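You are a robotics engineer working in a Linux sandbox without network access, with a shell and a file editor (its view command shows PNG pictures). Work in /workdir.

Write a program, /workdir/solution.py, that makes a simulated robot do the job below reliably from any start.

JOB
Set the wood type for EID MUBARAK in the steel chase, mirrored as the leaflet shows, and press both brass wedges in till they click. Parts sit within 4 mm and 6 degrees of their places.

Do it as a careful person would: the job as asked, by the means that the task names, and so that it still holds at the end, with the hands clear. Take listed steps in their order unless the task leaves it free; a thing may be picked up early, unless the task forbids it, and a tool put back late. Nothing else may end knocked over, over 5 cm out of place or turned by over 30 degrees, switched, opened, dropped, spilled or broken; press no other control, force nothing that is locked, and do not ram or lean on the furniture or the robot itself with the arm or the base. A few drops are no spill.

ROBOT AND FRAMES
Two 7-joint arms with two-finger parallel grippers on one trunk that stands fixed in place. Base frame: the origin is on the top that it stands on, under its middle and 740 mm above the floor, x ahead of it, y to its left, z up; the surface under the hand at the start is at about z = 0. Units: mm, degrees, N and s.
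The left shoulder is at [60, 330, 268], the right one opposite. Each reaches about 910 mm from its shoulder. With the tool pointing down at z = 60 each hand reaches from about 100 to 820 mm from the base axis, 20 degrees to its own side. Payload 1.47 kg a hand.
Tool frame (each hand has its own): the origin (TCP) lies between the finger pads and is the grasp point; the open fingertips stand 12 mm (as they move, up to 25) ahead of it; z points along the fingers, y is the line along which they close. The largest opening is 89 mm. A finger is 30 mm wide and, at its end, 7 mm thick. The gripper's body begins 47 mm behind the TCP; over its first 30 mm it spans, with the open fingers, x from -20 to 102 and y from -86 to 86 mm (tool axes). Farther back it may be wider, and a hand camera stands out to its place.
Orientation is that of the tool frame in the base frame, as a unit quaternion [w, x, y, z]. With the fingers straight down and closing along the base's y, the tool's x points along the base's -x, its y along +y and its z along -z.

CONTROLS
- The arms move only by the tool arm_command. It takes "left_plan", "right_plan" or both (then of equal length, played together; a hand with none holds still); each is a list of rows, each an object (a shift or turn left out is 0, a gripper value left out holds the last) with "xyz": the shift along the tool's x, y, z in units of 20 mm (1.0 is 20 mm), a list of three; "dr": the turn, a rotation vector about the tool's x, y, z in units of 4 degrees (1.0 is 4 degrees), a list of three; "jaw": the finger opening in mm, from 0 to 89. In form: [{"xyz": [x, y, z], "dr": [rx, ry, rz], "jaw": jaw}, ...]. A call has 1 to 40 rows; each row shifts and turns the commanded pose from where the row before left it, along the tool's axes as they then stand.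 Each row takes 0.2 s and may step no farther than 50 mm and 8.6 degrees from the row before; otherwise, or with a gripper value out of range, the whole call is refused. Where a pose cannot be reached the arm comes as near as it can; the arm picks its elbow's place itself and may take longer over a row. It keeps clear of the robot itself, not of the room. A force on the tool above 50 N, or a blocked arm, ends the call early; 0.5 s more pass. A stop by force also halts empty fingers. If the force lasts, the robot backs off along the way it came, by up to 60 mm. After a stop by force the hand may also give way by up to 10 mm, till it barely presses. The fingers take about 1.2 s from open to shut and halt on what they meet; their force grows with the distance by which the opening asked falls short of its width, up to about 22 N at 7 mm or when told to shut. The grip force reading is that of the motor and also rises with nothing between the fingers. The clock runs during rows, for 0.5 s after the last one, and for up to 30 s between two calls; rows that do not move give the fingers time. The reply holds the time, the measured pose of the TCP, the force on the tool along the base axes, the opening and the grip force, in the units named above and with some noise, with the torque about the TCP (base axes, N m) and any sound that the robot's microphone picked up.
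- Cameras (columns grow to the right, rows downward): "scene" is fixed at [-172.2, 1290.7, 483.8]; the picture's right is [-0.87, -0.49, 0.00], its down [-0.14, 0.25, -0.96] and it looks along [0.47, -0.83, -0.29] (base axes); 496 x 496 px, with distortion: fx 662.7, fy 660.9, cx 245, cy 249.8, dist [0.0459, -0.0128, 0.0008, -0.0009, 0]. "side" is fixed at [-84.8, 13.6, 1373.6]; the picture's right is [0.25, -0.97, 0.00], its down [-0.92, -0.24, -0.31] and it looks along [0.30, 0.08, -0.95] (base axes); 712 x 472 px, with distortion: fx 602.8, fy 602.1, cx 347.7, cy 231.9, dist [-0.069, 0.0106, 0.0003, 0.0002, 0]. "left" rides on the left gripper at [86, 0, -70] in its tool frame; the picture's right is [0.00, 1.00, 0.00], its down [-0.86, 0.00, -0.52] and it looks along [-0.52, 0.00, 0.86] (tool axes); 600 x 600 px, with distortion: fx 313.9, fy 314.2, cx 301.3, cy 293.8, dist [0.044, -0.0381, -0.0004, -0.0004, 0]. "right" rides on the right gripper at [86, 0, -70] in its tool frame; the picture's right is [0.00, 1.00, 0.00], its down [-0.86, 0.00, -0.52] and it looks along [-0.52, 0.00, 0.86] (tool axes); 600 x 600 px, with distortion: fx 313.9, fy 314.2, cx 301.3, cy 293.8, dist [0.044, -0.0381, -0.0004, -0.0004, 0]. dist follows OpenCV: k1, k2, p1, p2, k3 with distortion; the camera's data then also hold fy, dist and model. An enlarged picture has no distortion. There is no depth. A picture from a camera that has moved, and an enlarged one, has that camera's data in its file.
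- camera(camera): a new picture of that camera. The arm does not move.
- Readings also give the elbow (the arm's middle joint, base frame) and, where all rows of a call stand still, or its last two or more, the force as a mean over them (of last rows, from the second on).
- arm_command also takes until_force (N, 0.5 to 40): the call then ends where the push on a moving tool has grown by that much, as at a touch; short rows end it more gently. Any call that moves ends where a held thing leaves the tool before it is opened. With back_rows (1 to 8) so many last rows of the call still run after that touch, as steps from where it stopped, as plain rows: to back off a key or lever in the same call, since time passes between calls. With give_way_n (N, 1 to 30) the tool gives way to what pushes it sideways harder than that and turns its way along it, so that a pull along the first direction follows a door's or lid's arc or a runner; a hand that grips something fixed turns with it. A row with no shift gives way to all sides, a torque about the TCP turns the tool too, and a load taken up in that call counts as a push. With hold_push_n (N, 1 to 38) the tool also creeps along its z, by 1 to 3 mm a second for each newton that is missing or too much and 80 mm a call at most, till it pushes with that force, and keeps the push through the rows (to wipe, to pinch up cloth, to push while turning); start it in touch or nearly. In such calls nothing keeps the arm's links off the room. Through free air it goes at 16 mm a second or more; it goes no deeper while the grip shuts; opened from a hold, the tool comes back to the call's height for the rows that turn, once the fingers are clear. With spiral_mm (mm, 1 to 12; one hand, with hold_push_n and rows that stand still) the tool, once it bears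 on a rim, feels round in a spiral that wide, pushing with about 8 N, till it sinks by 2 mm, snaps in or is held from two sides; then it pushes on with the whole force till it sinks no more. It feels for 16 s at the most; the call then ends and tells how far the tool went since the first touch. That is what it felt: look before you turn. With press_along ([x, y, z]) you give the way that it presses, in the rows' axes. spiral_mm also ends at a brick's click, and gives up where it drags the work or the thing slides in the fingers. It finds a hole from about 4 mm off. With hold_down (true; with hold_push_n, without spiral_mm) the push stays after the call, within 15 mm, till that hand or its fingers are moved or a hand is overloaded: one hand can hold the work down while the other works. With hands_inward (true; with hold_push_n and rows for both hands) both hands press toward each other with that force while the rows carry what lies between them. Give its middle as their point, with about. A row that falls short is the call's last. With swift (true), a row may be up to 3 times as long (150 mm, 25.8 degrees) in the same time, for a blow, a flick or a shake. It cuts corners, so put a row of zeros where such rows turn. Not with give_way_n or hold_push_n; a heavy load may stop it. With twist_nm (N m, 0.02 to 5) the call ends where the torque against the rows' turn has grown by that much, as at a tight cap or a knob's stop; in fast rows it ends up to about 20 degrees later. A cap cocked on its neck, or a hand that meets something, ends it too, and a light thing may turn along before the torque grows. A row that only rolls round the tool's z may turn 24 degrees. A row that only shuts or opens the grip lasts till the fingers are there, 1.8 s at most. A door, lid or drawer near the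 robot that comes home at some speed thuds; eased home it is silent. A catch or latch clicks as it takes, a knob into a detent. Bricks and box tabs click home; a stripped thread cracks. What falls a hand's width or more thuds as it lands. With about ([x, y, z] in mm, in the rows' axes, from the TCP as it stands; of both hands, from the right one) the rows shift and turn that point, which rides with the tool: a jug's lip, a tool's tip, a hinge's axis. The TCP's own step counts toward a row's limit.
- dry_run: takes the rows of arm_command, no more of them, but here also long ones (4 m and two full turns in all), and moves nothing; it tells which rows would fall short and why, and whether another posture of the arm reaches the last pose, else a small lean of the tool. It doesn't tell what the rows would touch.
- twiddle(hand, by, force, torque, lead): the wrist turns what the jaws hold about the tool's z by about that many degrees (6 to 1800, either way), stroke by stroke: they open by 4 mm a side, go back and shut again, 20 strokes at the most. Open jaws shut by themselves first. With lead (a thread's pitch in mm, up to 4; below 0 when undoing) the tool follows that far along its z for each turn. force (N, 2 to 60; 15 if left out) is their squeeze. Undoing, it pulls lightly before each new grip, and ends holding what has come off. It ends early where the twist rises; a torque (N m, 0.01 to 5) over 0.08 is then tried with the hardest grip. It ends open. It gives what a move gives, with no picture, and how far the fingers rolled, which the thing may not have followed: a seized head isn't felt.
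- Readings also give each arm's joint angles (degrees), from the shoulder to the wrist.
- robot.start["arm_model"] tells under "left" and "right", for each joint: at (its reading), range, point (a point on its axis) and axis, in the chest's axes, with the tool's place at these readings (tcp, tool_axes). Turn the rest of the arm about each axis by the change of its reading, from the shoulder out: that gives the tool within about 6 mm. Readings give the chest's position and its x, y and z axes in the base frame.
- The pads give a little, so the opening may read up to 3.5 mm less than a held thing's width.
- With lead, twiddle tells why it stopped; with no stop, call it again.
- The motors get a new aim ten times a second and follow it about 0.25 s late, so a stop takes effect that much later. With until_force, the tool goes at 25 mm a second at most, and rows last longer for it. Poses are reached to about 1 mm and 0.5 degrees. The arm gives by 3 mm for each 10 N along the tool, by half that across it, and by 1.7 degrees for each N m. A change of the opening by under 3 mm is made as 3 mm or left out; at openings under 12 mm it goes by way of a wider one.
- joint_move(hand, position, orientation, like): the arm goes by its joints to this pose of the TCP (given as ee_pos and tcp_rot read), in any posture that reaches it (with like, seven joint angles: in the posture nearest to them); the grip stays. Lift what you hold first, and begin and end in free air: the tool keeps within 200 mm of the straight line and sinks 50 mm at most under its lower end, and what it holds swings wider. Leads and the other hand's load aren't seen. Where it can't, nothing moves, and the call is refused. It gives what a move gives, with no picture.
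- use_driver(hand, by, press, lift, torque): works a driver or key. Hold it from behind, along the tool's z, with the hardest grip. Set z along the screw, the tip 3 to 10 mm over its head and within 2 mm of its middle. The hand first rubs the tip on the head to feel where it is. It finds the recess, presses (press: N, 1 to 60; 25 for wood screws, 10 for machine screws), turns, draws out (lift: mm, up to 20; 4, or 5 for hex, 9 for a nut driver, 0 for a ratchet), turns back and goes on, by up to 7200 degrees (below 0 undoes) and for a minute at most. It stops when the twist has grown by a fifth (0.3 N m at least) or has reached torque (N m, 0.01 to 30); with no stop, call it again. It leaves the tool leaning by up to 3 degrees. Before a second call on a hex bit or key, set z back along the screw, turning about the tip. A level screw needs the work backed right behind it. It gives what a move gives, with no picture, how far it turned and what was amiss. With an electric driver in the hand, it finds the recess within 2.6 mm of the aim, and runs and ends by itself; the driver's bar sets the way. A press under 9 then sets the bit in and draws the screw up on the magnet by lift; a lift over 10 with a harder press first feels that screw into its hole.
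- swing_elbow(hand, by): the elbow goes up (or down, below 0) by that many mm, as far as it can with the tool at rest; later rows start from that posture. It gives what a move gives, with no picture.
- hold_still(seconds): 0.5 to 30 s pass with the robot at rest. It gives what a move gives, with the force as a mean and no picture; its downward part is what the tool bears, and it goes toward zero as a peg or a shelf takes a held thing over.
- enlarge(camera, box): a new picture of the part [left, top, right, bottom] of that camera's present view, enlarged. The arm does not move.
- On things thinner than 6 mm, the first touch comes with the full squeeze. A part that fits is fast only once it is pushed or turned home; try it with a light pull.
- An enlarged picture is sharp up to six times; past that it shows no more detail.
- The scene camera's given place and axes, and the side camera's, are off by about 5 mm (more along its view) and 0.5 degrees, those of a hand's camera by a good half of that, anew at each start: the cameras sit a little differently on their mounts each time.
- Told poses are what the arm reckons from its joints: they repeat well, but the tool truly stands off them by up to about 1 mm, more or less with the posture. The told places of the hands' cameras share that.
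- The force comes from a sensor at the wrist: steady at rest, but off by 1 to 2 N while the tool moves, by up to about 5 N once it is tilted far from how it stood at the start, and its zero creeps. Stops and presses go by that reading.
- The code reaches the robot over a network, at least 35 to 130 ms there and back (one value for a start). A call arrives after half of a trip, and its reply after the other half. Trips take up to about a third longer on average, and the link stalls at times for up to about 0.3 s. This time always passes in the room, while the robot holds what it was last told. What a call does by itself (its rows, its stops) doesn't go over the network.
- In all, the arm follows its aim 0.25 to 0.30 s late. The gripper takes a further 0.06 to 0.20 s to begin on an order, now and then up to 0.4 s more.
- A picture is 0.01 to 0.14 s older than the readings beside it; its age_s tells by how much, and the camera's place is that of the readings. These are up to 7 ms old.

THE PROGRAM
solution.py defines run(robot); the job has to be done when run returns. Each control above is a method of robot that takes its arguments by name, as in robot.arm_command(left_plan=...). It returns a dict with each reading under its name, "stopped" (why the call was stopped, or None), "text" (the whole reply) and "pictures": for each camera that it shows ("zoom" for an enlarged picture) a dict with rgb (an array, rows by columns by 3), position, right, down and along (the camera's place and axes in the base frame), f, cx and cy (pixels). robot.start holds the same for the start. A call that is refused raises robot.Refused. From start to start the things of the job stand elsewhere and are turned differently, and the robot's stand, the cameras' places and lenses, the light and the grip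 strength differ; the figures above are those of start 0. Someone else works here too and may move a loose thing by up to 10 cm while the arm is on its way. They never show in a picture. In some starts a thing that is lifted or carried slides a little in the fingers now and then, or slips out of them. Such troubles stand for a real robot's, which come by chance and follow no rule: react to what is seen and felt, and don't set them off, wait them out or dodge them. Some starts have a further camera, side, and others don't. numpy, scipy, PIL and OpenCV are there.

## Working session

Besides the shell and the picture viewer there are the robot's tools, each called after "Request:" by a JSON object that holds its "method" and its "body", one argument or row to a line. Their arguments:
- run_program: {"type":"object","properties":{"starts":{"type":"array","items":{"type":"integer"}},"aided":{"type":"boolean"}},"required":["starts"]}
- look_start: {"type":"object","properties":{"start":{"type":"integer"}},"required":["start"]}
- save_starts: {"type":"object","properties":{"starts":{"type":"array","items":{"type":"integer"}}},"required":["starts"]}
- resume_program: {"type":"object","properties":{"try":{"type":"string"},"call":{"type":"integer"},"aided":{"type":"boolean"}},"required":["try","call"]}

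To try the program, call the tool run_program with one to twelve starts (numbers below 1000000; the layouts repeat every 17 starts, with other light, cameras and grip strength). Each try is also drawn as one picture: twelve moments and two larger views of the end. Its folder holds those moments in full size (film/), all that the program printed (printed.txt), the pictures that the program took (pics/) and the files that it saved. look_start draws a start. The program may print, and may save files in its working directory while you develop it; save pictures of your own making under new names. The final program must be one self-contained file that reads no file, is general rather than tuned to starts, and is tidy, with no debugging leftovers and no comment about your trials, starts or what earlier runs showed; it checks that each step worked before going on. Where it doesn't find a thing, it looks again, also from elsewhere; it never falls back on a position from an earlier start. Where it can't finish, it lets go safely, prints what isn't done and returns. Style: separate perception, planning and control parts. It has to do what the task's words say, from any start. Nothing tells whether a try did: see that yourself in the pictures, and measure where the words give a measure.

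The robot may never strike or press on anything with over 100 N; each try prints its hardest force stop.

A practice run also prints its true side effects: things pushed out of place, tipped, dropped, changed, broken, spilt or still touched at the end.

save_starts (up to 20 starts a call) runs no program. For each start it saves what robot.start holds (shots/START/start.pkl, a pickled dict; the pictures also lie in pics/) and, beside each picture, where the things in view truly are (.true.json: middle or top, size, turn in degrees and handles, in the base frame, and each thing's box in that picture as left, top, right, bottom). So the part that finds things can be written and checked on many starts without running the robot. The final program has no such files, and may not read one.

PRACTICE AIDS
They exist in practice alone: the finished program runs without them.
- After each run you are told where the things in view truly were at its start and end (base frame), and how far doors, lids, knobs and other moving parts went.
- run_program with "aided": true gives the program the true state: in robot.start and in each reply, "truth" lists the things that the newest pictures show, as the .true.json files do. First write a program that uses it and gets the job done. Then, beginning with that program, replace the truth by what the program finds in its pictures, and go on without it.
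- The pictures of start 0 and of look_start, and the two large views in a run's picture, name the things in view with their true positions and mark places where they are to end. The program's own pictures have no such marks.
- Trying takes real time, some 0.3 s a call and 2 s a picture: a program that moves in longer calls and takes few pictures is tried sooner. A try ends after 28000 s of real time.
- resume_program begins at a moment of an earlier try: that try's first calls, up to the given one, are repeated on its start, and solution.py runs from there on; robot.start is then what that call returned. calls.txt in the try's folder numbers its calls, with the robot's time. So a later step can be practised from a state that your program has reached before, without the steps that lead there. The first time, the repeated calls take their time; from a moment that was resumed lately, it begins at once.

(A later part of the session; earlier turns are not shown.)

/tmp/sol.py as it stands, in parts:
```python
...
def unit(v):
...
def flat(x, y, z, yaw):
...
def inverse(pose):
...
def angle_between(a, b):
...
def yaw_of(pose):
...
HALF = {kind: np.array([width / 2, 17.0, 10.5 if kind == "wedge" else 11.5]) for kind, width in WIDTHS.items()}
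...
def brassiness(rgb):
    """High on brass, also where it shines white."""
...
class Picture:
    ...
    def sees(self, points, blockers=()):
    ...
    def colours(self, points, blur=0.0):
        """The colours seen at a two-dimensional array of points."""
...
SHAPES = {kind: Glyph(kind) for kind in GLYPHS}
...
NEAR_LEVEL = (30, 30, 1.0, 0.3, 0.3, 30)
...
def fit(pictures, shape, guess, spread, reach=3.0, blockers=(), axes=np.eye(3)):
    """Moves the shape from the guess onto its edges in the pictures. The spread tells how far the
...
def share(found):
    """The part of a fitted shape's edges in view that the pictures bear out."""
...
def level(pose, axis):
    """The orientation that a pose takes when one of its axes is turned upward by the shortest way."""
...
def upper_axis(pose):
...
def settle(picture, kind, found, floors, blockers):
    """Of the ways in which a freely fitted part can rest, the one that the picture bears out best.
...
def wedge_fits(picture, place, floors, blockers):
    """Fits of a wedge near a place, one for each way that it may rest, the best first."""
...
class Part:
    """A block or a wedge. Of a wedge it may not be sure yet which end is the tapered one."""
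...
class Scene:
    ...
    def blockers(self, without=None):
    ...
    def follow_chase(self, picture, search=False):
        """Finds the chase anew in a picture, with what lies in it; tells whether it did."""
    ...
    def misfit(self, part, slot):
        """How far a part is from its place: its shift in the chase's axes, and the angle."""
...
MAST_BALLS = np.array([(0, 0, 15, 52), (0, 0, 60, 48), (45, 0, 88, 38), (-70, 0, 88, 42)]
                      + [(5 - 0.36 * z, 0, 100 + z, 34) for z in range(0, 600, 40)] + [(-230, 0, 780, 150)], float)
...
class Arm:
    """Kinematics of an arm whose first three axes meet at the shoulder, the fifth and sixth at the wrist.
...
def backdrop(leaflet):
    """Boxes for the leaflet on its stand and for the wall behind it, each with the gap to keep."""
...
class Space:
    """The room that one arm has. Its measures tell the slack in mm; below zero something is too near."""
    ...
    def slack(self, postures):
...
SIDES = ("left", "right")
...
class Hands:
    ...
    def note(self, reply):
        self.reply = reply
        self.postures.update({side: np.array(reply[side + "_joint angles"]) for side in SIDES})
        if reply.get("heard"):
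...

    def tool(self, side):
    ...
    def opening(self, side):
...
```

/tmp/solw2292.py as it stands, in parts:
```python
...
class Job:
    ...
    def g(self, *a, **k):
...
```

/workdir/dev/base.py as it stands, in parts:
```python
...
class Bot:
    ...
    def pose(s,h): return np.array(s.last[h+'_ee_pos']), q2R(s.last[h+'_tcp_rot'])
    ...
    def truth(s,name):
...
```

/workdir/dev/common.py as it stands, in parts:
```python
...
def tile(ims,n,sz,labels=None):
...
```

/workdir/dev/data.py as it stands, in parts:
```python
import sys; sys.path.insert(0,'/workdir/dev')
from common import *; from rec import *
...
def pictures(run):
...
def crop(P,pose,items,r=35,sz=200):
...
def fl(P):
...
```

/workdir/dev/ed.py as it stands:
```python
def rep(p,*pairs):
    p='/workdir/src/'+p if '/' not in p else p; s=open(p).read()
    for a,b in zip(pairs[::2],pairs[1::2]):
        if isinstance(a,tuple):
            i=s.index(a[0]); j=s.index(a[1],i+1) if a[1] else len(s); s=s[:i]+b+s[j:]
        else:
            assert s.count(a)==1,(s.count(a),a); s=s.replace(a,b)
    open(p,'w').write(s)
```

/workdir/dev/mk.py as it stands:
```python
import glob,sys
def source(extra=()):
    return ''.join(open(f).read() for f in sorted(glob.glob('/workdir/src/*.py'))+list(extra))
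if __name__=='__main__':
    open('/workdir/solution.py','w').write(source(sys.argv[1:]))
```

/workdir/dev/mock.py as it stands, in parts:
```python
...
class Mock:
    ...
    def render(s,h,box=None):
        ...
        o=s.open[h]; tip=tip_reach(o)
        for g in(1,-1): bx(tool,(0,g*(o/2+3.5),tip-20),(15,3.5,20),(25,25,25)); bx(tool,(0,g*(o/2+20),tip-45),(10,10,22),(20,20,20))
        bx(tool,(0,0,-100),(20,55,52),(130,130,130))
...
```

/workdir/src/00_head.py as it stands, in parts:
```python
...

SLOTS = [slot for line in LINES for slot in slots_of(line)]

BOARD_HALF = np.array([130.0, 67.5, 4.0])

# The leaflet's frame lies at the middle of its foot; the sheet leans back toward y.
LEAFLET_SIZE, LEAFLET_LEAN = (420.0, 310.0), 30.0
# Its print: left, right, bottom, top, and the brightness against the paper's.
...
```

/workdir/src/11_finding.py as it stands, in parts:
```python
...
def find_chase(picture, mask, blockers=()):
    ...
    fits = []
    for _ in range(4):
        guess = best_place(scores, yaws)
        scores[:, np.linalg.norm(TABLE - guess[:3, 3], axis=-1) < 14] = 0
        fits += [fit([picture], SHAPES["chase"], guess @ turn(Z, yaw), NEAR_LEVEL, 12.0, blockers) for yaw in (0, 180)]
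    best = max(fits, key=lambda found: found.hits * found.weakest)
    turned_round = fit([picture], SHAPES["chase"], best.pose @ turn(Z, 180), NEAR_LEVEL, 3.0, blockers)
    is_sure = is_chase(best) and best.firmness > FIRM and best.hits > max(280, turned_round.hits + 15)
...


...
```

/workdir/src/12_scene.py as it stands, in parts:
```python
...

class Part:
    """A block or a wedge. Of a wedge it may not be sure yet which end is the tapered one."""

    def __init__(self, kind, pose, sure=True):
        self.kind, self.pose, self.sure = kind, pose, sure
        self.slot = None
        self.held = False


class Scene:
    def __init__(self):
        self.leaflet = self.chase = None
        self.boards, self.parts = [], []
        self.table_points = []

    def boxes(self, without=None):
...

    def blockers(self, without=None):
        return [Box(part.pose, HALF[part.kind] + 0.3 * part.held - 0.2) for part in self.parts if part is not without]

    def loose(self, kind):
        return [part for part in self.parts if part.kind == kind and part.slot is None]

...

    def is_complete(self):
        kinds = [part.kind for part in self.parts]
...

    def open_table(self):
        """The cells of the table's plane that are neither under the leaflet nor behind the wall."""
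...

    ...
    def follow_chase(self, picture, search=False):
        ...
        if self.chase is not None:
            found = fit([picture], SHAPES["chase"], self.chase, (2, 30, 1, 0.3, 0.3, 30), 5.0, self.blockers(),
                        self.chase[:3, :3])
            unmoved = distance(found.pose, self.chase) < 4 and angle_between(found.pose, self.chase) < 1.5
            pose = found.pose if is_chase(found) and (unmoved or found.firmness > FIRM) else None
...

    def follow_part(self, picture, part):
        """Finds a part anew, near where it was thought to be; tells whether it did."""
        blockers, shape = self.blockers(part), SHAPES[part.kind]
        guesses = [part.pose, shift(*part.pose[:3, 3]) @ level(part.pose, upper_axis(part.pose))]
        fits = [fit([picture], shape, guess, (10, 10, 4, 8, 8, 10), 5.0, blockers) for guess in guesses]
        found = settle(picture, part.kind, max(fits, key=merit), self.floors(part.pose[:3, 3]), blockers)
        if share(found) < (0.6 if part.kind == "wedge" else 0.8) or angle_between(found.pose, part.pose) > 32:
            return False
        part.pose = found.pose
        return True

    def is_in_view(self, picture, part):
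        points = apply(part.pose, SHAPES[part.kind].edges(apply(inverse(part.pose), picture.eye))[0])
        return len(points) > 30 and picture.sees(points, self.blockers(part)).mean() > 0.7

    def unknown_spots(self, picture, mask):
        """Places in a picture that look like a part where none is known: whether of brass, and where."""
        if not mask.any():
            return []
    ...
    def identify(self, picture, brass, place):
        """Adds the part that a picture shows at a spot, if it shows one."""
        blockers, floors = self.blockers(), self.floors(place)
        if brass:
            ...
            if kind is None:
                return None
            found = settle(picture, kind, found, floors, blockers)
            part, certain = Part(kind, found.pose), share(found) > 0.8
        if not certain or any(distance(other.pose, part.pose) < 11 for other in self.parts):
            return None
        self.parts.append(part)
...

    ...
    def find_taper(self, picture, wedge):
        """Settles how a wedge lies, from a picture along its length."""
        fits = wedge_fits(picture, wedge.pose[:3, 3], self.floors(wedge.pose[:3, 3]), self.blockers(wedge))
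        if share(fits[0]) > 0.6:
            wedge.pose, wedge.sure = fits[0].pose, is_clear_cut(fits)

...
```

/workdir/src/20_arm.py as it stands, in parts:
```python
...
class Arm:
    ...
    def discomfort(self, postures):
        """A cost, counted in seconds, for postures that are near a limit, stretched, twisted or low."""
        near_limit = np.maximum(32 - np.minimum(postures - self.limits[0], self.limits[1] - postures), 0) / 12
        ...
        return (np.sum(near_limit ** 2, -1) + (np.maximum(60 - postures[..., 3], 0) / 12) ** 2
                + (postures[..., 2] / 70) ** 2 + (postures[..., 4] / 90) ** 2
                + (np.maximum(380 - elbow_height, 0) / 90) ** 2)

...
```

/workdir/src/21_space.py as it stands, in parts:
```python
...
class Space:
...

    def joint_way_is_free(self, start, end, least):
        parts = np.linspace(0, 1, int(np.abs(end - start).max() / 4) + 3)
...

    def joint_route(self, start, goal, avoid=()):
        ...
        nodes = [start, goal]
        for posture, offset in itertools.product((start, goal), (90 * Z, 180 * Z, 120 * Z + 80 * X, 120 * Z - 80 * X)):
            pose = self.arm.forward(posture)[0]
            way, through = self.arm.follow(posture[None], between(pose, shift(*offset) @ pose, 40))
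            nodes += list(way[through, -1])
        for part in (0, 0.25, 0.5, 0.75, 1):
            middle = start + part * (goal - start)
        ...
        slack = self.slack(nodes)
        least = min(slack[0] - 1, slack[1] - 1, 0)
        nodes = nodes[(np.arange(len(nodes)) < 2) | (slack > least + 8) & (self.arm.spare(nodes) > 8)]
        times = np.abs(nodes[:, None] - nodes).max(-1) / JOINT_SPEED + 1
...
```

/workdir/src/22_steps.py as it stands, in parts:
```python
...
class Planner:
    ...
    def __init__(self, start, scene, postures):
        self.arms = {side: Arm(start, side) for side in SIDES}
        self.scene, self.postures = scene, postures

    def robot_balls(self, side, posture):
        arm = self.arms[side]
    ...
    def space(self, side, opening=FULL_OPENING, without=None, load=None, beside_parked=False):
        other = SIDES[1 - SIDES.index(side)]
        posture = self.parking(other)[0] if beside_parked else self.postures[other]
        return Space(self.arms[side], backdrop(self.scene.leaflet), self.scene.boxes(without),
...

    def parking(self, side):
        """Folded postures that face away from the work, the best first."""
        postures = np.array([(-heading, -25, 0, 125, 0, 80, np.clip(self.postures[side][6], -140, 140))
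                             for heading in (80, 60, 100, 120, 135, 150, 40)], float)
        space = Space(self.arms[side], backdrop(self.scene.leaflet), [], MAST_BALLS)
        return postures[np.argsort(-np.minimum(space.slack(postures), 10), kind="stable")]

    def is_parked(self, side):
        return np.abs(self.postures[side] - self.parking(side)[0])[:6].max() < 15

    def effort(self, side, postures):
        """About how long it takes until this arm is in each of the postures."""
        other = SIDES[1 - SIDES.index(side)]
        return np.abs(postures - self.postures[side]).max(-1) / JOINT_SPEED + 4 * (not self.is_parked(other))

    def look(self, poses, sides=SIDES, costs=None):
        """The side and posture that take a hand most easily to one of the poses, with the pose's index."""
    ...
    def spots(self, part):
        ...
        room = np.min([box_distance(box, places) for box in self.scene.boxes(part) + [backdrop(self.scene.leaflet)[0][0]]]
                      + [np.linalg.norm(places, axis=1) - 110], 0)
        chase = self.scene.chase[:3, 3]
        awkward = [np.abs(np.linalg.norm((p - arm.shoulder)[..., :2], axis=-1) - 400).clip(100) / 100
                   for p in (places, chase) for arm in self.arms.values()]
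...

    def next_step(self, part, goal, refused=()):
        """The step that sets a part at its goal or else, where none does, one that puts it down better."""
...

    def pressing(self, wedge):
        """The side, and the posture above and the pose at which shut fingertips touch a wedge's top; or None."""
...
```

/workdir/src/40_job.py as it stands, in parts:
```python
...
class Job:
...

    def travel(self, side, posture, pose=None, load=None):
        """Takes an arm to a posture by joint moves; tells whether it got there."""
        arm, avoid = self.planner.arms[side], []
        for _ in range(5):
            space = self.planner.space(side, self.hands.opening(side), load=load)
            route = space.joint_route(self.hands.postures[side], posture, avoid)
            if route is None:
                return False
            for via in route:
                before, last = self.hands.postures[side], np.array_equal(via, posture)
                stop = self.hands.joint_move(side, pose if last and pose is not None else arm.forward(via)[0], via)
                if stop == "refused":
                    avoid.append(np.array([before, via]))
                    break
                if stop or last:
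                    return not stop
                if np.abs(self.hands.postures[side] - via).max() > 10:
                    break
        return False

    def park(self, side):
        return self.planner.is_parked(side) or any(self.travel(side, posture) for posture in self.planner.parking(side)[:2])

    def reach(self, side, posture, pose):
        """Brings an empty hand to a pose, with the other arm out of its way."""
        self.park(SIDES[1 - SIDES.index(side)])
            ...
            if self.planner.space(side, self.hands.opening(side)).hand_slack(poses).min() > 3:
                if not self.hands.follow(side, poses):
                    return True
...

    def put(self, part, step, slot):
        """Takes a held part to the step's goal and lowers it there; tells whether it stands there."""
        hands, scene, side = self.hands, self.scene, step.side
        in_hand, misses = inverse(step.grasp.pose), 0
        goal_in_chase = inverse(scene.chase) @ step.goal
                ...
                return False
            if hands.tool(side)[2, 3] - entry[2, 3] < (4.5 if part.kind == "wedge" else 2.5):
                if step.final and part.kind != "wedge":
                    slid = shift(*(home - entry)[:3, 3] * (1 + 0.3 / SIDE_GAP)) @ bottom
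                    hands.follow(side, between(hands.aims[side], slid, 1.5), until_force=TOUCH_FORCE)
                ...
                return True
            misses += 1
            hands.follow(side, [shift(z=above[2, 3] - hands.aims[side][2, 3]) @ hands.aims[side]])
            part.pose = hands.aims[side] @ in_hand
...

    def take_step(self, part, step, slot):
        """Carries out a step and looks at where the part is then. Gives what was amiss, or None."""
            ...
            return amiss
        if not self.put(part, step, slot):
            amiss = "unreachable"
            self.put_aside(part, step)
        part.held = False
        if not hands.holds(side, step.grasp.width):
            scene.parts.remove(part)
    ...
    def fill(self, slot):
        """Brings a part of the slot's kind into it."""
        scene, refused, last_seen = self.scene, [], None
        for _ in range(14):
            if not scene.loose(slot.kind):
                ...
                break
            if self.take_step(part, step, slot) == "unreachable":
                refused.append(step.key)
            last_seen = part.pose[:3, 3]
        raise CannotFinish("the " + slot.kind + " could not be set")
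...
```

```bash
cd /workdir && cat > /tmp/e.py <<'EOF'
import sys; sys.path.insert(0,'/workdir/dev')
from ed import rep
rep('00_head.py','''SLOTS = [slot for line in LINES for slot in slots_of(line)]
''','''SLOTS = [slot for line in LINES for slot in slots_of(line)]
CHASE_WALLS = [Box(shift(x, y, CHASE_TOP / 2), np.array([half_x, half_y, CHASE_TOP / 2]) - CHAMFER / 2)
               for line in LINES for side in (-1, 1)
               for x, y, half_x, half_y in ((0, line.y + side * (SLOT_HALF_WIDTH + 10), CHASE_HALF[0], 10),
                                            (side * (line.half_length + 10), line.y, 10, 20))]
''')
rep('11_finding.py','''    for _ in range(4):
        found = fit(pictures, SHAPES["board"], best_place(scores, yaws), NEAR_LEVEL, 12.0)
        scores[:, box_distance(Box(found.pose, BOARD_HALF), TABLE) < 50] = 0
        if share(found) > 0.45 and len(boards) < 2:
            boards.append(found.pose)
''','''    while scores.max() > 0.5 and len(boards) < 2:
        found = fit(pictures, SHAPES["board"], best_place(scores, yaws), NEAR_LEVEL, 12.0)
        scores[:, box_distance(Box(found.pose, BOARD_HALF), TABLE) < 50] = 0
        if share(found) > 0.2:
            boards.append(found.pose)
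''')
EOF
python3 /tmp/e.py; cat > /tmp/r.py <<'EOF'
import sys; sys.path.insert(0,'/workdir/dev')
from data import *
ims=[]
for run,L,calls in (('012_start0',0,[(194,0)]),('012_start3',3,[(142,0),(311,1),(319,1)]),('012_start5',5,[(222,0),(433,1)])):
    Ps=pictures(run); ch=[tpose(t) for t in truth(L) if kind_of(t['name'])=='chase'][0]
    for n,line in calls:
        P=fl([p for p in Ps if p.n<=n][-1]); sc=Scene(); sc.chase=ch
        sl=[s for s in SLOTS if s.line is LINES[line]]; sc.parts=[Part(s.kind,ch@s.pose) for s in sl]; sc.follow_chase(P); w=sc.parts[-1]; w.pose=shift(z=1)@w.pose
        walls=[Box(sc.chase@b.pose,b.half) for b in CHASE_WALLS]
        f=fit([P],SHAPES['wedge'],w.pose,(2,2,1,1,3,2),2.5,sc.blockers(w)+walls,w.pose[:3,:3]); g=fit([P],SHAPES['wedge'],w.pose@turn(Y,180),(2,2,1,1,3,2),2.5,sc.blockers(w)+walls,w.pose[:3,:3])
        top=P.colours(apply(w.pose,grid((-4,0,4),np.arange(-12,13,4),[10.2])[:,:,0])); wood=P.colours(apply(sc.parts[-2].pose,grid((-13,13),(-16,16),[9.5])[:,:,0]))
        print(run,n,'%.2f %d err %.2f | flipped %.2f %.2f'%(share(f),f.seen,f.error,share(g),g.error),sc.misfit(Part('wedge',f.pose),sl[-1]),'brass %.2f wood %.2f'%(np.median(brassiness(top)),np.median(brassiness(wood))))
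        P.blockers+=sc.blockers(w)+walls; ims.append(crop(P,w.pose,[(SHAPES['wedge'],f.pose,(255,0,0))],sz=250))
wr('/tmp/a.png',tile(ims,6,250))
EOF
OMP_NUM_THREADS=1 python3 /tmp/r.py
```

```text
012_start0 194 0.88 85 err 0.15 | flipped 0.75 0.21 (array([-0.08,  0.21,  2.25]), 1.141962614643534) brass 0.50 wood 0.20
012_start3 142 0.81 85 err 0.21 | flipped 0.73 0.23 (array([0.12, 0.01, 1.84]), 0.31565343928274486) brass 0.50 wood 0.20
012_start3 311 0.89 87 err 0.13 | flipped 0.76 0.20 (array([0.03, 0.5 , 2.24]), 1.0269012249319731) brass 0.50 wood 0.16
012_start3 319 0.73 86 err 0.22 | flipped 0.70 0.25 (array([ 0.23, -0.45,  2.  ]), 1.301090242247833) brass 0.51 wood 0.19
012_start5 222 0.91 107 err 0.13 | flipped 0.74 0.22 (array([ 0.09, -0.12,  2.33]), 2.854804084897969) brass 0.47 wood 0.15
012_start5 433 0.77 64 err 0.21 | flipped 0.72 0.22 (array([ 0.62, -0.02,  0.82]), 1.2631352115861338) brass 0.46 wood 0.12
```

View /tmp/a.png

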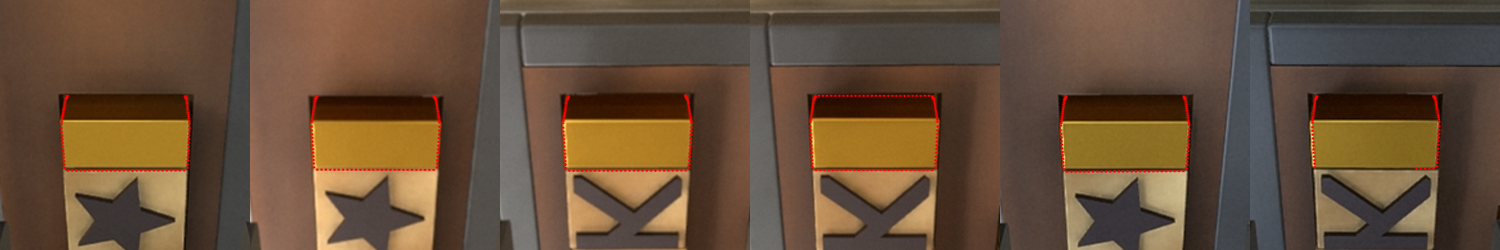

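```bash
cd /workdir && cat > /tmp/e.py <<'EOF'
import sys; sys.path.insert(0,'/workdir/dev')
from ed import rep
rep('12_scene.py',
('class Part:','class Scene:'),'''class Part:
    """A block or a wedge. Of a wedge it may not be sure yet which end is the tapered one. The pose of
    a part that a hand has put down is known by feel."""

    def __init__(self, kind, pose, sure=True):
        self.kind, self.pose, self.sure = kind, pose, sure
        self.slot = None
        self.held = self.felt = False


''',
'''        self.table_points = []
''','''        self.table_points, self.bumps = [], []
''',
('    def blockers(self','    def loose('),'''    def bodies(self, without=None):
        return [Box(part.pose, HALF[part.kind] + 0.3 * part.held - 0.2) for part in self.parts if part is not without]

    def blockers(self, place, without=None):
        """The things that may hide a part at a place."""
        walls = [] if self.chase is None else [Box(self.chase @ wall.pose, wall.half) for wall in CHASE_WALLS]
        return ([box for box in self.bodies(without) if box_distance(box, place) < 90]
                + [box for box in walls if box_distance(box, place) < 35])

''',
('    def is_complete(','    def open_table('),'''    def lacks(self, kind):
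        return sum(part.kind == kind for part in self.parts) < sum(slot.kind == kind for slot in SLOTS)

    def is_complete(self):
        return self.chase is not None and not any(self.lacks(kind) for kind in HALF)

''',
'''            found = fit([picture], SHAPES["chase"], self.chase, (2, 30, 1, 0.3, 0.3, 30), 5.0, self.blockers(),
                        self.chase[:3, :3])
''','''            guess = flat(*self.chase[:2, 3], 0, yaw_of(self.chase))
            found = fit([picture], SHAPES["chase"], guess, (2, 30, 1, 0.3, 0.3, 30), 5.0, self.bodies(), guess[:3, :3])
''',
('    def follow_part(','    def is_in_view('),'''    def follow_part(self, picture, part):
        """Finds a part anew, near where it was thought to be; tells whether it did."""
        place, shape, least = part.pose[:3, 3], SHAPES[part.kind], 0.6 if part.kind == "wedge" else 0.8
        blockers = self.blockers(place, part)
        guesses = [part.pose, shift(*place) @ level(part.pose, upper_axis(part.pose))]
        if part.felt:
            found = min((fit([picture], shape, guess, (3, 3, 0.7, 1, 1, 3), 3.0, blockers) for guess in guesses),
                        key=lambda option: option.error)
            part.felt = share(found) > least + 0.08
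        if not part.felt:
            fits = [fit([picture], shape, guess, (10, 10, 4, 8, 8, 10), 5.0, blockers) for guess in guesses]
            found = settle(picture, part.kind, max(fits, key=merit), self.floors(place), blockers)
        if share(found) < least or angle_between(found.pose, part.pose) > 32:
            return False
        part.pose = found.pose
        return True

''',
'picture.sees(points, self.blockers(part)).mean() > 0.7','picture.sees(points, self.blockers(part.pose[:3, 3], part)).mean() > 0.6',
'blockers, floors = self.blockers(), self.floors(place)','blockers, floors = self.blockers(place), self.floors(place)',
'''            return None
        self.parts.append(part)
''','''            return None
        if not self.lacks(part.kind) and (self.over_chase(place, 8) or not self.loose(part.kind)):
            return None
        self.parts.append(part)
''',
'''        fits = wedge_fits(picture, wedge.pose[:3, 3], self.floors(wedge.pose[:3, 3]), self.blockers(wedge))
''','''        place = wedge.pose[:3, 3]
        fits = wedge_fits(picture, place, self.floors(place), self.blockers(place, wedge))
''')
rep('20_arm.py','''        """A cost, counted in seconds, for postures that are near a limit, stretched, twisted or low."""''',
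'''        """A cost, counted in seconds, for postures that are near a limit, stretched, folded, twisted or low."""''',
'''                + (postures[..., 2] / 70) ** 2 + (postures[..., 4] / 90) ** 2
''','''                + (np.maximum(postures[..., 3] - 146, 0) / 9) ** 2 + (np.maximum(-postures[..., 5], 0) / 30) ** 2
                + (postures[..., 2] / 70) ** 2 + (postures[..., 4] / 90) ** 2
''')
rep('21_space.py','''    def joint_way_is_free(''','''    def tool_way(self, start, end):
        """Tool poses that take the arm from one posture to about another as a joint move would, or None."""
        parts = np.linspace(0, 1, int(np.abs(end - start).max() / 5) + 2)[1:]
        poses = self.arm.forward(start + np.outer(parts, end - start))[0]
        way, through = self.arm.follow(start[None], poses)
        is_like = through[0] and np.abs(way[0, -1] - end).max() < 35
        return poses if is_like and self.can_follow(start, poses) else None

    def joint_way_is_free(''',
'''        for posture, offset in itertools.product((start, goal), (90 * Z, 180 * Z, 120 * Z + 80 * X, 120 * Z - 80 * X)):
            pose = self.arm.forward(posture)[0]
            way, through = self.arm.follow(posture[None], between(pose, shift(*offset) @ pose, 40))
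            nodes += list(way[through, -1])
''','''        for posture in (start, goal):
            pose = self.arm.forward(posture)[0]
            outward = unit((pose[:3, 3] - self.arm.shoulder) * (1, 1, 0))
            for offset in (90 * Z, 180 * Z, 120 * Z + 80 * X, 120 * Z - 80 * X, 60 * Z + 110 * outward):
                way, through = self.arm.follow(posture[None], between(pose, shift(*offset) @ pose, 40))
                nodes += list(way[through, -1])
''')
rep('22_steps.py',
'''                      + [np.linalg.norm(places, axis=1) - 110], 0)
''','''                      + [np.linalg.norm(places, axis=1) - 110]
                      + [np.linalg.norm((places - bump)[:, :2], axis=1) - 50 for bump in self.scene.bumps], 0)
''',
('    def next_step(','    def pressing('),'''    def put_downs(self, part, up, spot, yaws, refused):
        """Steps that put a part down on a spot with one of its axes upward."""
        rest = level(part.pose, up)
        axes = [k for k in (1, 0, 2) if not up[k] and abs(part.pose[2, k]) < 0.6]
        goals = [shift(*spot[:2], np.abs(up) @ HALF[part.kind]) @ turn(Z, yaw) @ rest for yaw in yaws]
        return self.steps(part, goals, False, axes, refused)

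    def choices(self, part, goal, refused, spots, may_move):
        """Steps toward a goal: the last one, then such that turn the part the right way up, then such
        that only move it. Each comes with the cost of the whole way."""
        for step in self.steps(part, [goal], True, [1], refused)[:1]:
            yield step.cost, step
        ups = [] if part.pose[2, 2] > 0.7 else [Z] if part.pose[2, 2] > -0.5 else [X, -X, Y, -Y]
        for spot, up in itertools.product(spots, ups):
            for step in self.put_downs(part, up, spot, (0, 40, -40, 80, -80, 120, -120, 160, -160), refused)[:2]:
                yield step.cost + self.onward_cost(part, step.goal, goal), step
        for spot, yaw in itertools.product(spots[:4] if may_move else [], range(0, 360, 45)):
            for step in self.put_downs(part, upper_axis(part.pose), spot, [yaw], refused)[:1]:
                yield step.cost + self.onward_cost(part, step.goal, goal) + 6, step

    def onward_cost(self, part, pose, goal):
        real, part.pose = part.pose, pose
        costs = (cost for cost, _ in self.choices(part, goal, (), [pose[:3, 3]], False))
        cost = next((cost for cost in costs if cost < np.inf), np.inf if pose[2, 2] > -0.5 else 200)
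        part.pose = real
        return cost

    def next_step(self, part, goal, refused=()):
        """The first step of a good way that brings a part to its goal, or None."""
        best, good_enough = (np.inf, None), 26 + 22 * np.round(1 - part.pose[2, 2]) ** 0.8 - 10 * (part.pose[2, 2] < 0.5)
        for cost, step in self.choices(part, goal, refused, self.spots(part), True):
            best = min(best, (cost, step), key=lambda choice: choice[0])
            good_enough += 1
            if best[0] < good_enough:
                break
        return best[1]

''',
'''good_enough = (np.inf, None), 26 + 22 * np.round(1 - part.pose[2, 2]) ** 0.8 - 10 * (part.pose[2, 2] < 0.5)''',
'''good_enough = (np.inf, None), np.interp(part.pose[2, 2], (-1, 0, 1), (62, 34, 24))''')
rep('40_job.py',
('    def travel(','    def park('),'''    def travel(self, side, posture, pose=None, load=None):
        """Takes an arm to a posture by joint moves, or by rows where those are refused; tells whether it did."""
        hands, avoid = self.hands, []
        for _ in range(10):
            space = self.planner.space(side, hands.opening(side), load=load)
            route = space.joint_route(hands.postures[side], posture, avoid)
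            if route is None:
                return False
            for via in route:
                before, last = hands.postures[side], np.array_equal(via, posture)
                aim = pose if last and pose is not None else space.arm.forward(via)[0]
                stop = hands.joint_move(side, aim, via)
                if stop == "refused":
                    poses = space.tool_way(before, via)
                    if poses is None or not hands.can_follow(side, poses):
                        avoid.append(np.array([before, via]))
                        break
                    stop = hands.follow(side, [*poses[:-1], aim])
                if stop or last:
                    return not stop
                if np.abs(hands.postures[side] - via).max() > 10:
                    break
        return False

''',
'def put(self, part, step, slot):','def put(self, part, step):',
'in_hand, misses = inverse(step.grasp.pose), 0','in_hand = inverse(step.grasp.pose)',
'''            if hands.tool(side)[2, 3] - entry[2, 3] < (4.5 if part.kind == "wedge" else 2.5):
                if step.final and part.kind != "wedge":
''','''            short = hands.tool(side)[2, 3] - entry[2, 3]
            if not step.final and short > 4:
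                scene.bumps.append(step.goal[:3, 3])
                return short < 11
            if short < (4.5 if part.kind == "wedge" else 2.5):
                if step.final and part.kind != "wedge":
''',
'            misses += 1\n            hands.follow','            hands.follow',
'def take_step(self, part, step, slot):','def take_step(self, part, step):',
'if not self.put(part, step, slot):','if not self.put(part, step):',
'''        part.held = False
''','''        part.held, part.felt = False, True
''',
'''            if self.take_step(part, step, slot) == "unreachable":
                refused.append(step.key)
''','''            amiss = self.take_step(part, step)
            if amiss == "unreachable" or amiss == "missed" and step.key in missed:
                refused.append(step.key)
            elif amiss == "missed":
                part.felt = False
                missed.append(step.key)
            elif amiss != "elsewhere":
                refused, missed = [], []
''',
'scene, refused, last_seen = self.scene, [], None','scene, refused, missed, last_seen = self.scene, [], [], None',
'for _ in range(14):','for _ in range(20):')
rep('/workdir/dev/mock.py','''bx(tool,(0,g*(o/2+3.5),tip-20),(15,3.5,20),(25,25,25))''','''bx(tool,(0.7,g*(o/2+3.5),tip-21.9),(15,3.5,20),(25,25,25))''')
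EOF
python3 /tmp/e.py; mkdir -p /tmp/mock; (OMP_NUM_THREADS=1 timeout 570 python3 dev/mock.py 0 1 8 10 > /tmp/mock/a.txt 2>&1 &  OMP_NUM_THREADS=1 timeout 570 python3 dev/mock.py 2 11 12 5 > /tmp/mock/b.txt 2>&1; wait); cut -c1-250 /tmp/mock/a.txt /tmp/mock/b.txt
```

```text
== layout 0
Done: the type is set and both wedges have clicked.
sim 423 s, real 129 s, 335 calls
14/14 set, 2 snapped, 83 pics; CLASH joint right -6.3; CLASH row right -6.3; CLASH joint right -6.3; IK short left
== layout 1
Done: the type is set and both wedges have clicked.
sim 461 s, real 105 s, 364 calls
14/14 set, 2 snapped, 88 pics; 
== layout 8
Not finished, as the B could not be set (not set: B, A, R, A, K, wedge; wedges that clicked: 1 of 2).
sim 272 s, real 101 s, 246 calls
8/14 set, 1 snapped, 74 pics; CLASH joint left -45.6; CLASH row left -45.6; CLASH row left -49.5; CLASH row left -32.7; CLASH row left -49.4; CLASH row left -46.8; CLASH joint left -34.7; CLASH row left -34.7; CLASH row left -34.2; CLASH row left -29
== layout 10
Done: the type is set and both wedges have clicked.
sim 354 s, real 63 s, 271 calls
14/14 set, 2 snapped, 64 pics; CLASH row left -1.7; CLASH row left -1.7
== layout 2
Done: the type is set and both wedges have clicked.
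sim 444 s, real 115 s, 338 calls
14/14 set, 2 snapped, 80 pics; 
== layout 11
Done: the type is set and both wedges have clicked.
sim 432 s, real 113 s, 350 calls
14/14 set, 2 snapped, 108 pics; 
== layout 12
Not finished, as the crescent could not be set (not set: crescent, E, I, D, star, wedge, M, U, B, A, R, A, K, wedge; wedges that clicked: 0 of 2).
sim 36 s, real 48 s, 66 calls
0/14 set, 0 snapped, 41 pics; CLASH joint left -54.1; CLASH joint left -54.5; CLASH joint left -54.5; CLASH joint left -54.5; CLASH joint left -54.4; CLASH joint left -54.5; CLASH joint left -54.5; CLASH joint left -54.4; CLASH joint left -54.5; CLAS
== layout 5
Done: the type is set and both wedges have clicked.
sim 421 s, real 96 s, 314 calls
14/14 set, 2 snapped, 71 pics; IK short left; CLASH row right -9.0; CLASH joint right -9.0
```

```bash
cd /workdir && grep -n "MOCK\|leaflet\|< next_step\|REFUSED\|travel.*False" /tmp/mock/log12.txt | cut -c1-170 | awk '!s[$4$5$6$7]++' | head -8; grep -B3 -m1 "MOCK CLASH" /tmp/mock/log12.txt | cut -c1-190;  grep -A2 -m1 "MOCK CLASH" /tmp/mock/log12.txt | cut -c1-190; python3 dev/lg.py /tmp/mock/log12.txt "> fill" 8; echo; grep -A2 -m1 "MOCK CLASH" /tmp/mock/log8.txt | cut -c1-190; python3 dev/lg.py /tmp/mock/log8.txt "> fill slot:B" 8; python3 -c "
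import sys; sys.path.insert(0,'dev')
from common import *
L=pickle.load(open('dev/leafs.pkl','rb'))
for k in (8,12): print(L[k][:2,3],yaw_of(L[k])); print([(kind_of(t['name']),t['centre'][:2],t['yaw']) for t in truth(k)])
a=cv2.imread('shots/8/pics/000_scene.png'); b=cv2.imread('shots/12/pics/000_scene.png'); cv2.imwrite('/tmp/a.png',np.hstack([cv2.resize(x,(int(x.shape[1]*500/x.shape[0]),500)) for x in (a,b)]))"
```

```text
4:   0    0.0   < find_leaflet => [pic pic] [1.5s] 
50:  11    0.0     < travel right [-120.0, -25.0, 0.0, 125.0, 0.0, 80.0, -134.3] => False [0.0s] 
51:  11    0.0     < travel right [-135.0, -25.0, 0.0, 125.0, 0.0, 80.0, -134.3] => False [0.0s] 
107:  25   11.2   < next_step crescent(266.6 54.5 11.5 yaw -76.3 tilt 0.0) (563.4 394.1 17.3 yaw -44.1 tilt 0.1) [] => Step(9.5 left (1, 15, 1) final=True g=[ 4.5  0.  28
112:  26   13.2 !!!! MOCK CLASH joint left -54.1
122:  28   15.3   < next_step crescent(266.0 54.3 11.5 yaw -76.3 tilt 0.0) (563.4 394.1 17.3 yaw -44.1 tilt 0.1) [] => Step(8.2 left (1, 15, 1) final=True g=[ 4.5  0.  28
151:  32   17.5   < next_step crescent(266.1 54.2 11.5 yaw -76.4 tilt 0.0) (563.4 394.1 17.3 yaw -44.1 tilt 0.1) [] => Step(8.2 left (1, 15, 1) final=True g=[ 4.5  0.  28
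194:  38   20.8   < next_step crescent(266.1 54.3 11.5 yaw -76.3 tilt 0.0) (563.4 394.1 17.3 yaw -44.1 tilt 0.1) [] => Step(8.2 left (1, 15, 1) final=True g=[ 4.5  0.  28
  25   11.2       < travel right [-120.0, -25.0, 0.0, 125.0, 0.0, 80.0, -124.0] => False [0.0s] 
  25   11.2       < travel right [-135.0, -25.0, 0.0, 125.0, 0.0, 80.0, -124.0] => False [0.0s] 
  26   13.2       . joi left n=0  [666.8, 355.2, 343.1] o=88.8 F [0, 0, 0] q [-36, 18, 40, 84, -13, 68, 5]  
  26   13.2 !!!! MOCK CLASH joint left -54.1
  26   13.2 !!!! MOCK CLASH joint left -54.1
  27   15.3       . joi left n=0  [272.0, 32.0, 109.3] o=88.8 F [0, 0, 0] q [17, 2, 41, 135, -7, 58, -14]  
  27   15.3       < travel left [16.7, 1.7, 40.7, 134.8, -6.9, 58.3, -14.4] (272.0 32.0 109.3 yaw -76.3 tilt 165.0) => True [0.1s] 
25 11.2 > fill slot:crescent
25 11.2 < misfit crescent(266.6 54.5 11.5 -76.3 0) => [[23.3, -450.4, -6.2] 32.19]
25 11.2 < next_step crescent(266.6 54.5 11.5 -76.3 0) [] => Step(9.5 left (1, 15, 1) final=True g=[ 4.5 0. 28.2] open 47 goal (563.4 394.1 17.3 -44.1 0.1))
25 11.2 < travel right [-120, -25, 0, 125, 0, 80, -124] => False
25 11.2 < travel right [-135, -25, 0, 125, 0, 80, -124] => False
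26 13.2 !!!! MOCK CLASH joint left -54.1
28 15.3 <k crescent(266 54.3 11.5 -76.3 0) S => elsewhere
28 15.3 < take_step crescent(266 54.3 11.5 -76.3 0) S => elsewhere

  71   75.3 !!!! MOCK CLASH joint left -45.6
  72   77.8       . joi left n=0  [477.0, 96.0, 109.9] o=42.0 F [0, 0, 0] q [12, 11, 18, 125, -5, 45, 57]  
  72   77.8       < travel left [11.8, 11.3, 17.9, 124.6, -4.9, 44.8, 56.7] (477.0 96.0 109.9 yaw 23.8 tilt 180.0) => True [0.0s] 
193 229.4 > fill slot:B
193 229.4 < misfit B(300 59.2 11.5 -179.2 0) => [[-160.7, 358.6, -4] 41.04]
193 229.4 < next_step B(300 59.2 11.5 -179.2 0) [] => Step(8 right (0, 0, 1) final=False g=[ 0. 0. 26.9] open 38 goal (368 240 11.5 -179.2 0)) [6.1s]
199 240 mock grip B off -0.09 angle 0.06
205 247.6 . arm right n=14 [368, 239.9, 38] o=24 F [0, 0, 0] STOP force
208 249.7 < misfit B(368.1 239.8 11.7 -179.4 0.2) => [[-95.9, 176.9, -4.5] 40.90]
208 249.7 < next_step B(368.1 239.8 11.7 -179.4 0.2) [] => Step(11.8 left (1, 345, 0) final=True g=[-9.9 0. 29.3] open 47 goal (409.3 436.7 16.8 139.7 0.2))
208 249.7 < travel right [-120, -25, 0, 125, 0, 80, -28.3] => False
[645.88 189.88] -135.0
[('chase', [417.0, 394.0], 140.0), ('crescent', [249.0, 390.0], -53.0), ('E', [664.0, 517.0], -135.0), ('I', [487.0, 99.0], 24.0), ('D', [528.0, 203.0], 96.0), ('star', [731.0, 442.0], 128.0), ('M', [399.0, 234.0], -136.0), ('U', [583.0, 698.0], 176.0), ('B', [301.0, 59.0], -179.0), ('A', [634.0, 302.0], 149.0), ('R', [472.0, 560.0], -70.0), ('A', [312.0, 107.0], -42.0), ('K', [815.0, 452.0], 88.0), ('wedge', [755.0, 582.0], 38.0), ('wedge', [554.0, 262.0], 74.0), ('leaflet', [713.0, 121.0], -135.0)]
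[644.24 195.76] -135.0
[('chase', [504.0, 412.0], -44.0), ('crescent', [266.0, 54.0], -76.0), ('E', [693.0, 633.0], 89.0), ('I', [625.0, 247.0], -155.0), ('D', [668.0, 295.0], -119.0), ('star', [608.0, 461.0], 11.0), ('M', [526.0, 225.0], -119.0), ('U', [324.0, 382.0], -12.0), ('B', [436.0, 95.0], -15.0), ('A', [234.0, 431.0], -9.0), ('R', [569.0, 172.0], 89.0), ('A', [434.0, 265.0], -134.0), ('K', [453.0, 628.0], -141.0), ('wedge', [640.0, 662.0], 88.0), ('wedge', [323.0, 220.0], 111.0), ('board', [377.0, 138.0], -139.0)]
```

View /tmp/a.png

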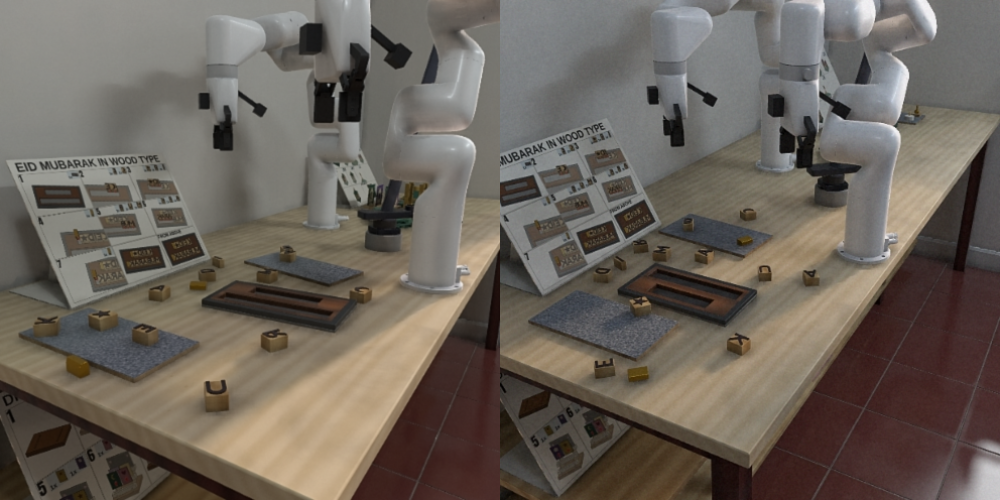

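```bash
cd /workdir && cat > /tmp/r.py <<'EOF'
import sys; sys.path.insert(0,'/workdir/dev')
from common import *
LF=pickle.load(open('dev/leafs.pkl','rb'))
for L in (8,12,0,2):
    st=load(L)
    for side in SIDES:
        a=Arm(st,side); q0=np.array(st[side+'_joint angles']); sp=Space(a,backdrop(LF[L]),[],MAST_BALLS); out=[]
        for tuck in((-25,125,80),(-50,140,95),(-65,120,110)):
            Q=np.array([(-h,tuck[0],0,tuck[1],0,tuck[2],q0[6]) for h in (80,60,100,120,135,40,20,0,-20,-40)],float); s=sp.slack(Q)
            print(L,side,tuck,(a.forward(Q[7])[0][:3,3]-a.shoulder*(1,1,0)).round(),[(int(x),'' if x<0 else 'no' if sp.joint_route(q0,q) is None else 'ok') for x,q in zip(s,Q)].__repr__().replace("'",'').replace(', ',' '))
        if L not in(8,12): break
EOF
OMP_NUM_THREADS=1 python3 /tmp/r.py
```

```text
8 left (-25, 125, 80) [350.  -0. 326.] [(151 ok) (159 ok) (161 ok) (161 ok) (161 ok) (161 ok) (161 ok) (161 ok) (161 ok) (161 ok)]
8 left (-50, 140, 95) [206.  -0. 322.] [(46 ok) (54 ok) (88 ok) (125 ok) (125 ok) (110 ok) (125 ok) (125 ok) (125 ok) (125 ok)]
8 left (-65, 120, 110) [130.  -0. 481.] [(-2 ) (15 ok) (49 ok) (126 ok) (161 ok) (72 ok) (139 ok) (161 ok) (161 ok) (161 ok)]
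8 right (-25, 125, 80) [350.  -0. 326.] [(-160 ) (-203 ) (-75 ) (42 no) (62 no) (-201 ) (-173 ) (-106 ) (-11 ) (66 ok)]
8 right (-50, 140, 95) [206.  -0. 322.] [(-45 ) (-72 ) (4 no) (65 no) (62 no) (-79 ) (-59 ) (-13 ) (40 ok) (76 ok)]
8 right (-65, 120, 110) [130.  -0. 481.] [(-2 ) (15 no) (49 no) (65 no) (62 no) (36 ok) (53 ok) (71 ok) (102 ok) (81 ok)]
12 left (-25, 125, 80) [351.  -0. 326.] [(151 ok) (159 ok) (161 ok) (161 ok) (161 ok) (161 ok) (161 ok) (161 ok) (161 ok) (161 ok)]
12 left (-50, 140, 95) [206.  -0. 322.] [(46 ok) (54 ok) (88 ok) (121 ok) (121 ok) (110 ok) (121 ok) (121 ok) (121 ok) (121 ok)]
12 left (-65, 120, 110) [130.  -0. 481.] [(-2 ) (15 ok) (49 ok) (126 ok) (161 ok) (72 ok) (139 ok) (161 ok) (161 ok) (161 ok)]
12 right (-25, 125, 80) [351.   0. 326.] [(-166 ) (-209 ) (-80 ) (38 no) (57 no) (-206 ) (-178 ) (-111 ) (-16 ) (61 ok)]
12 right (-50, 140, 95) [206.   0. 322.] [(-51 ) (-78 ) (0 no) (59 no) (57 no) (-84 ) (-64 ) (-18 ) (34 ok) (71 ok)]
12 right (-65, 120, 110) [130.   0. 481.] [(-2 ) (14 ok) (49 no) (59 no) (57 no) (29 ok) (49 ok) (65 ok) (96 ok) (75 ok)]
0 left (-25, 125, 80) [351.   0. 326.] [(151 ok) (159 ok) (160 ok) (160 ok) (160 ok) (160 ok) (160 ok) (160 ok) (160 ok) (160 ok)]
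0 left (-50, 140, 95) [206.   0. 322.] [(46 ok) (54 ok) (88 ok) (121 ok) (121 ok) (110 ok) (121 ok) (121 ok) (121 ok) (121 ok)]
0 left (-65, 120, 110) [130.   0. 481.] [(-2 ) (15 ok) (49 ok) (126 ok) (161 ok) (72 ok) (139 ok) (161 ok) (161 ok) (161 ok)]
2 left (-25, 125, 80) [350.   0. 326.] [(151 ok) (159 ok) (161 ok) (161 ok) (161 ok) (161 ok) (161 ok) (161 ok) (161 ok) (161 ok)]
2 left (-50, 140, 95) [206.   0. 322.] [(46 ok) (54 ok) (88 ok) (120 ok) (120 ok) (110 ok) (120 ok) (120 ok) (120 ok) (120 ok)]
2 left (-65, 120, 110) [130.   0. 481.] [(-2 ) (15 ok) (49 ok) (126 ok) (161 ok) (72 ok) (139 ok) (161 ok) (161 ok) (161 ok)]
```

```bash
cd /workdir && cat > /tmp/e.py <<'EOF'
import sys; sys.path.insert(0,'/workdir/dev')
from ed import rep
rep('21_space.py','''        least = min(slack[0] - 1, slack[1] - 1, 0)
''','''        if slack[1] < -8:
            return None
        least = min(slack[0] - 1, slack[1] - 1, 0)
''')
rep('22_steps.py',
'''        self.scene, self.postures = scene, postures
''','''        self.scene, self.postures = scene, postures
        self.rests = {}
''',
'posture = self.parking(other)[0] if beside_parked','posture = self.parking(other) if beside_parked',
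('    def parking(','    def effort('),'''    def parking(self, side):
        """A folded posture that faces away from the work as far as the wall allows."""
        now = self.postures[side]
        if side not in self.rests:
            space = Space(self.arms[side], backdrop(self.scene.leaflet), [], MAST_BALLS)
            postures = np.array([(-heading, -25, 0, 125, 0, 80, 0) for heading in (80, 60, 100, 120)]
                                + [(-heading, -60, 0, 125, 0, 105, 0) for heading in (40, 20, 0, -20)], float)
            postures[:, 6] = np.clip(now[6], -140, 140)
            self.rests[side] = next((posture for posture in postures[space.slack(postures) > 25]
                                     if space.joint_route(now, posture) is not None), now)
        return np.r_[self.rests[side][:6], np.clip(now[6], -140, 140)]

    def is_parked(self, side):
        return np.abs(self.postures[side] - self.parking(side))[:6].max() < 15

''')
rep('40_job.py','''any(self.travel(side, posture) for posture in self.planner.parking(side)[:2])''','''self.travel(side, self.planner.parking(side))''')
EOF
python3 /tmp/e.py; (OMP_NUM_THREADS=1 timeout 570 python3 dev/mock.py 8 14 15 4 > /tmp/mock/a.txt 2>&1 &  OMP_NUM_THREADS=1 timeout 570 python3 dev/mock.py 12 16 6 7 > /tmp/mock/b.txt 2>&1; wait); cut -c1-250 /tmp/mock/a.txt /tmp/mock/b.txt; python3 dev/mk.py dev/wrap.py
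```

```text
== layout 8
Done: the type is set and both wedges have clicked.
sim 423 s, real 72 s, 346 calls
14/14 set, 2 snapped, 82 pics; 
== layout 14
Done: the type is set and both wedges have clicked.
sim 398 s, real 86 s, 313 calls
14/14 set, 2 snapped, 73 pics; 
== layout 15
Done: the type is set and both wedges have clicked.
sim 419 s, real 67 s, 324 calls
14/14 set, 2 snapped, 74 pics; 
== layout 4
Done: the type is set and both wedges have clicked.
sim 396 s, real 65 s, 295 calls
14/14 set, 2 snapped, 70 pics; 
== layout 12
Done: the type is set and both wedges have clicked.
sim 340 s, real 61 s, 279 calls
14/14 set, 2 snapped, 72 pics; 
== layout 16
Done: the type is set and both wedges have clicked.
sim 382 s, real 84 s, 299 calls
14/14 set, 2 snapped, 70 pics; CLASH row left -1.5; CLASH row left -8.1; CLASH row left -2.1
== layout 6
Done: the type is set and both wedges have clicked.
sim 375 s, real 68 s, 295 calls
14/14 set, 2 snapped, 70 pics; 
== layout 7
Done: the type is set and both wedges have clicked.
sim 398 s, real 68 s, 312 calls
14/14 set, 2 snapped, 77 pics; 
```

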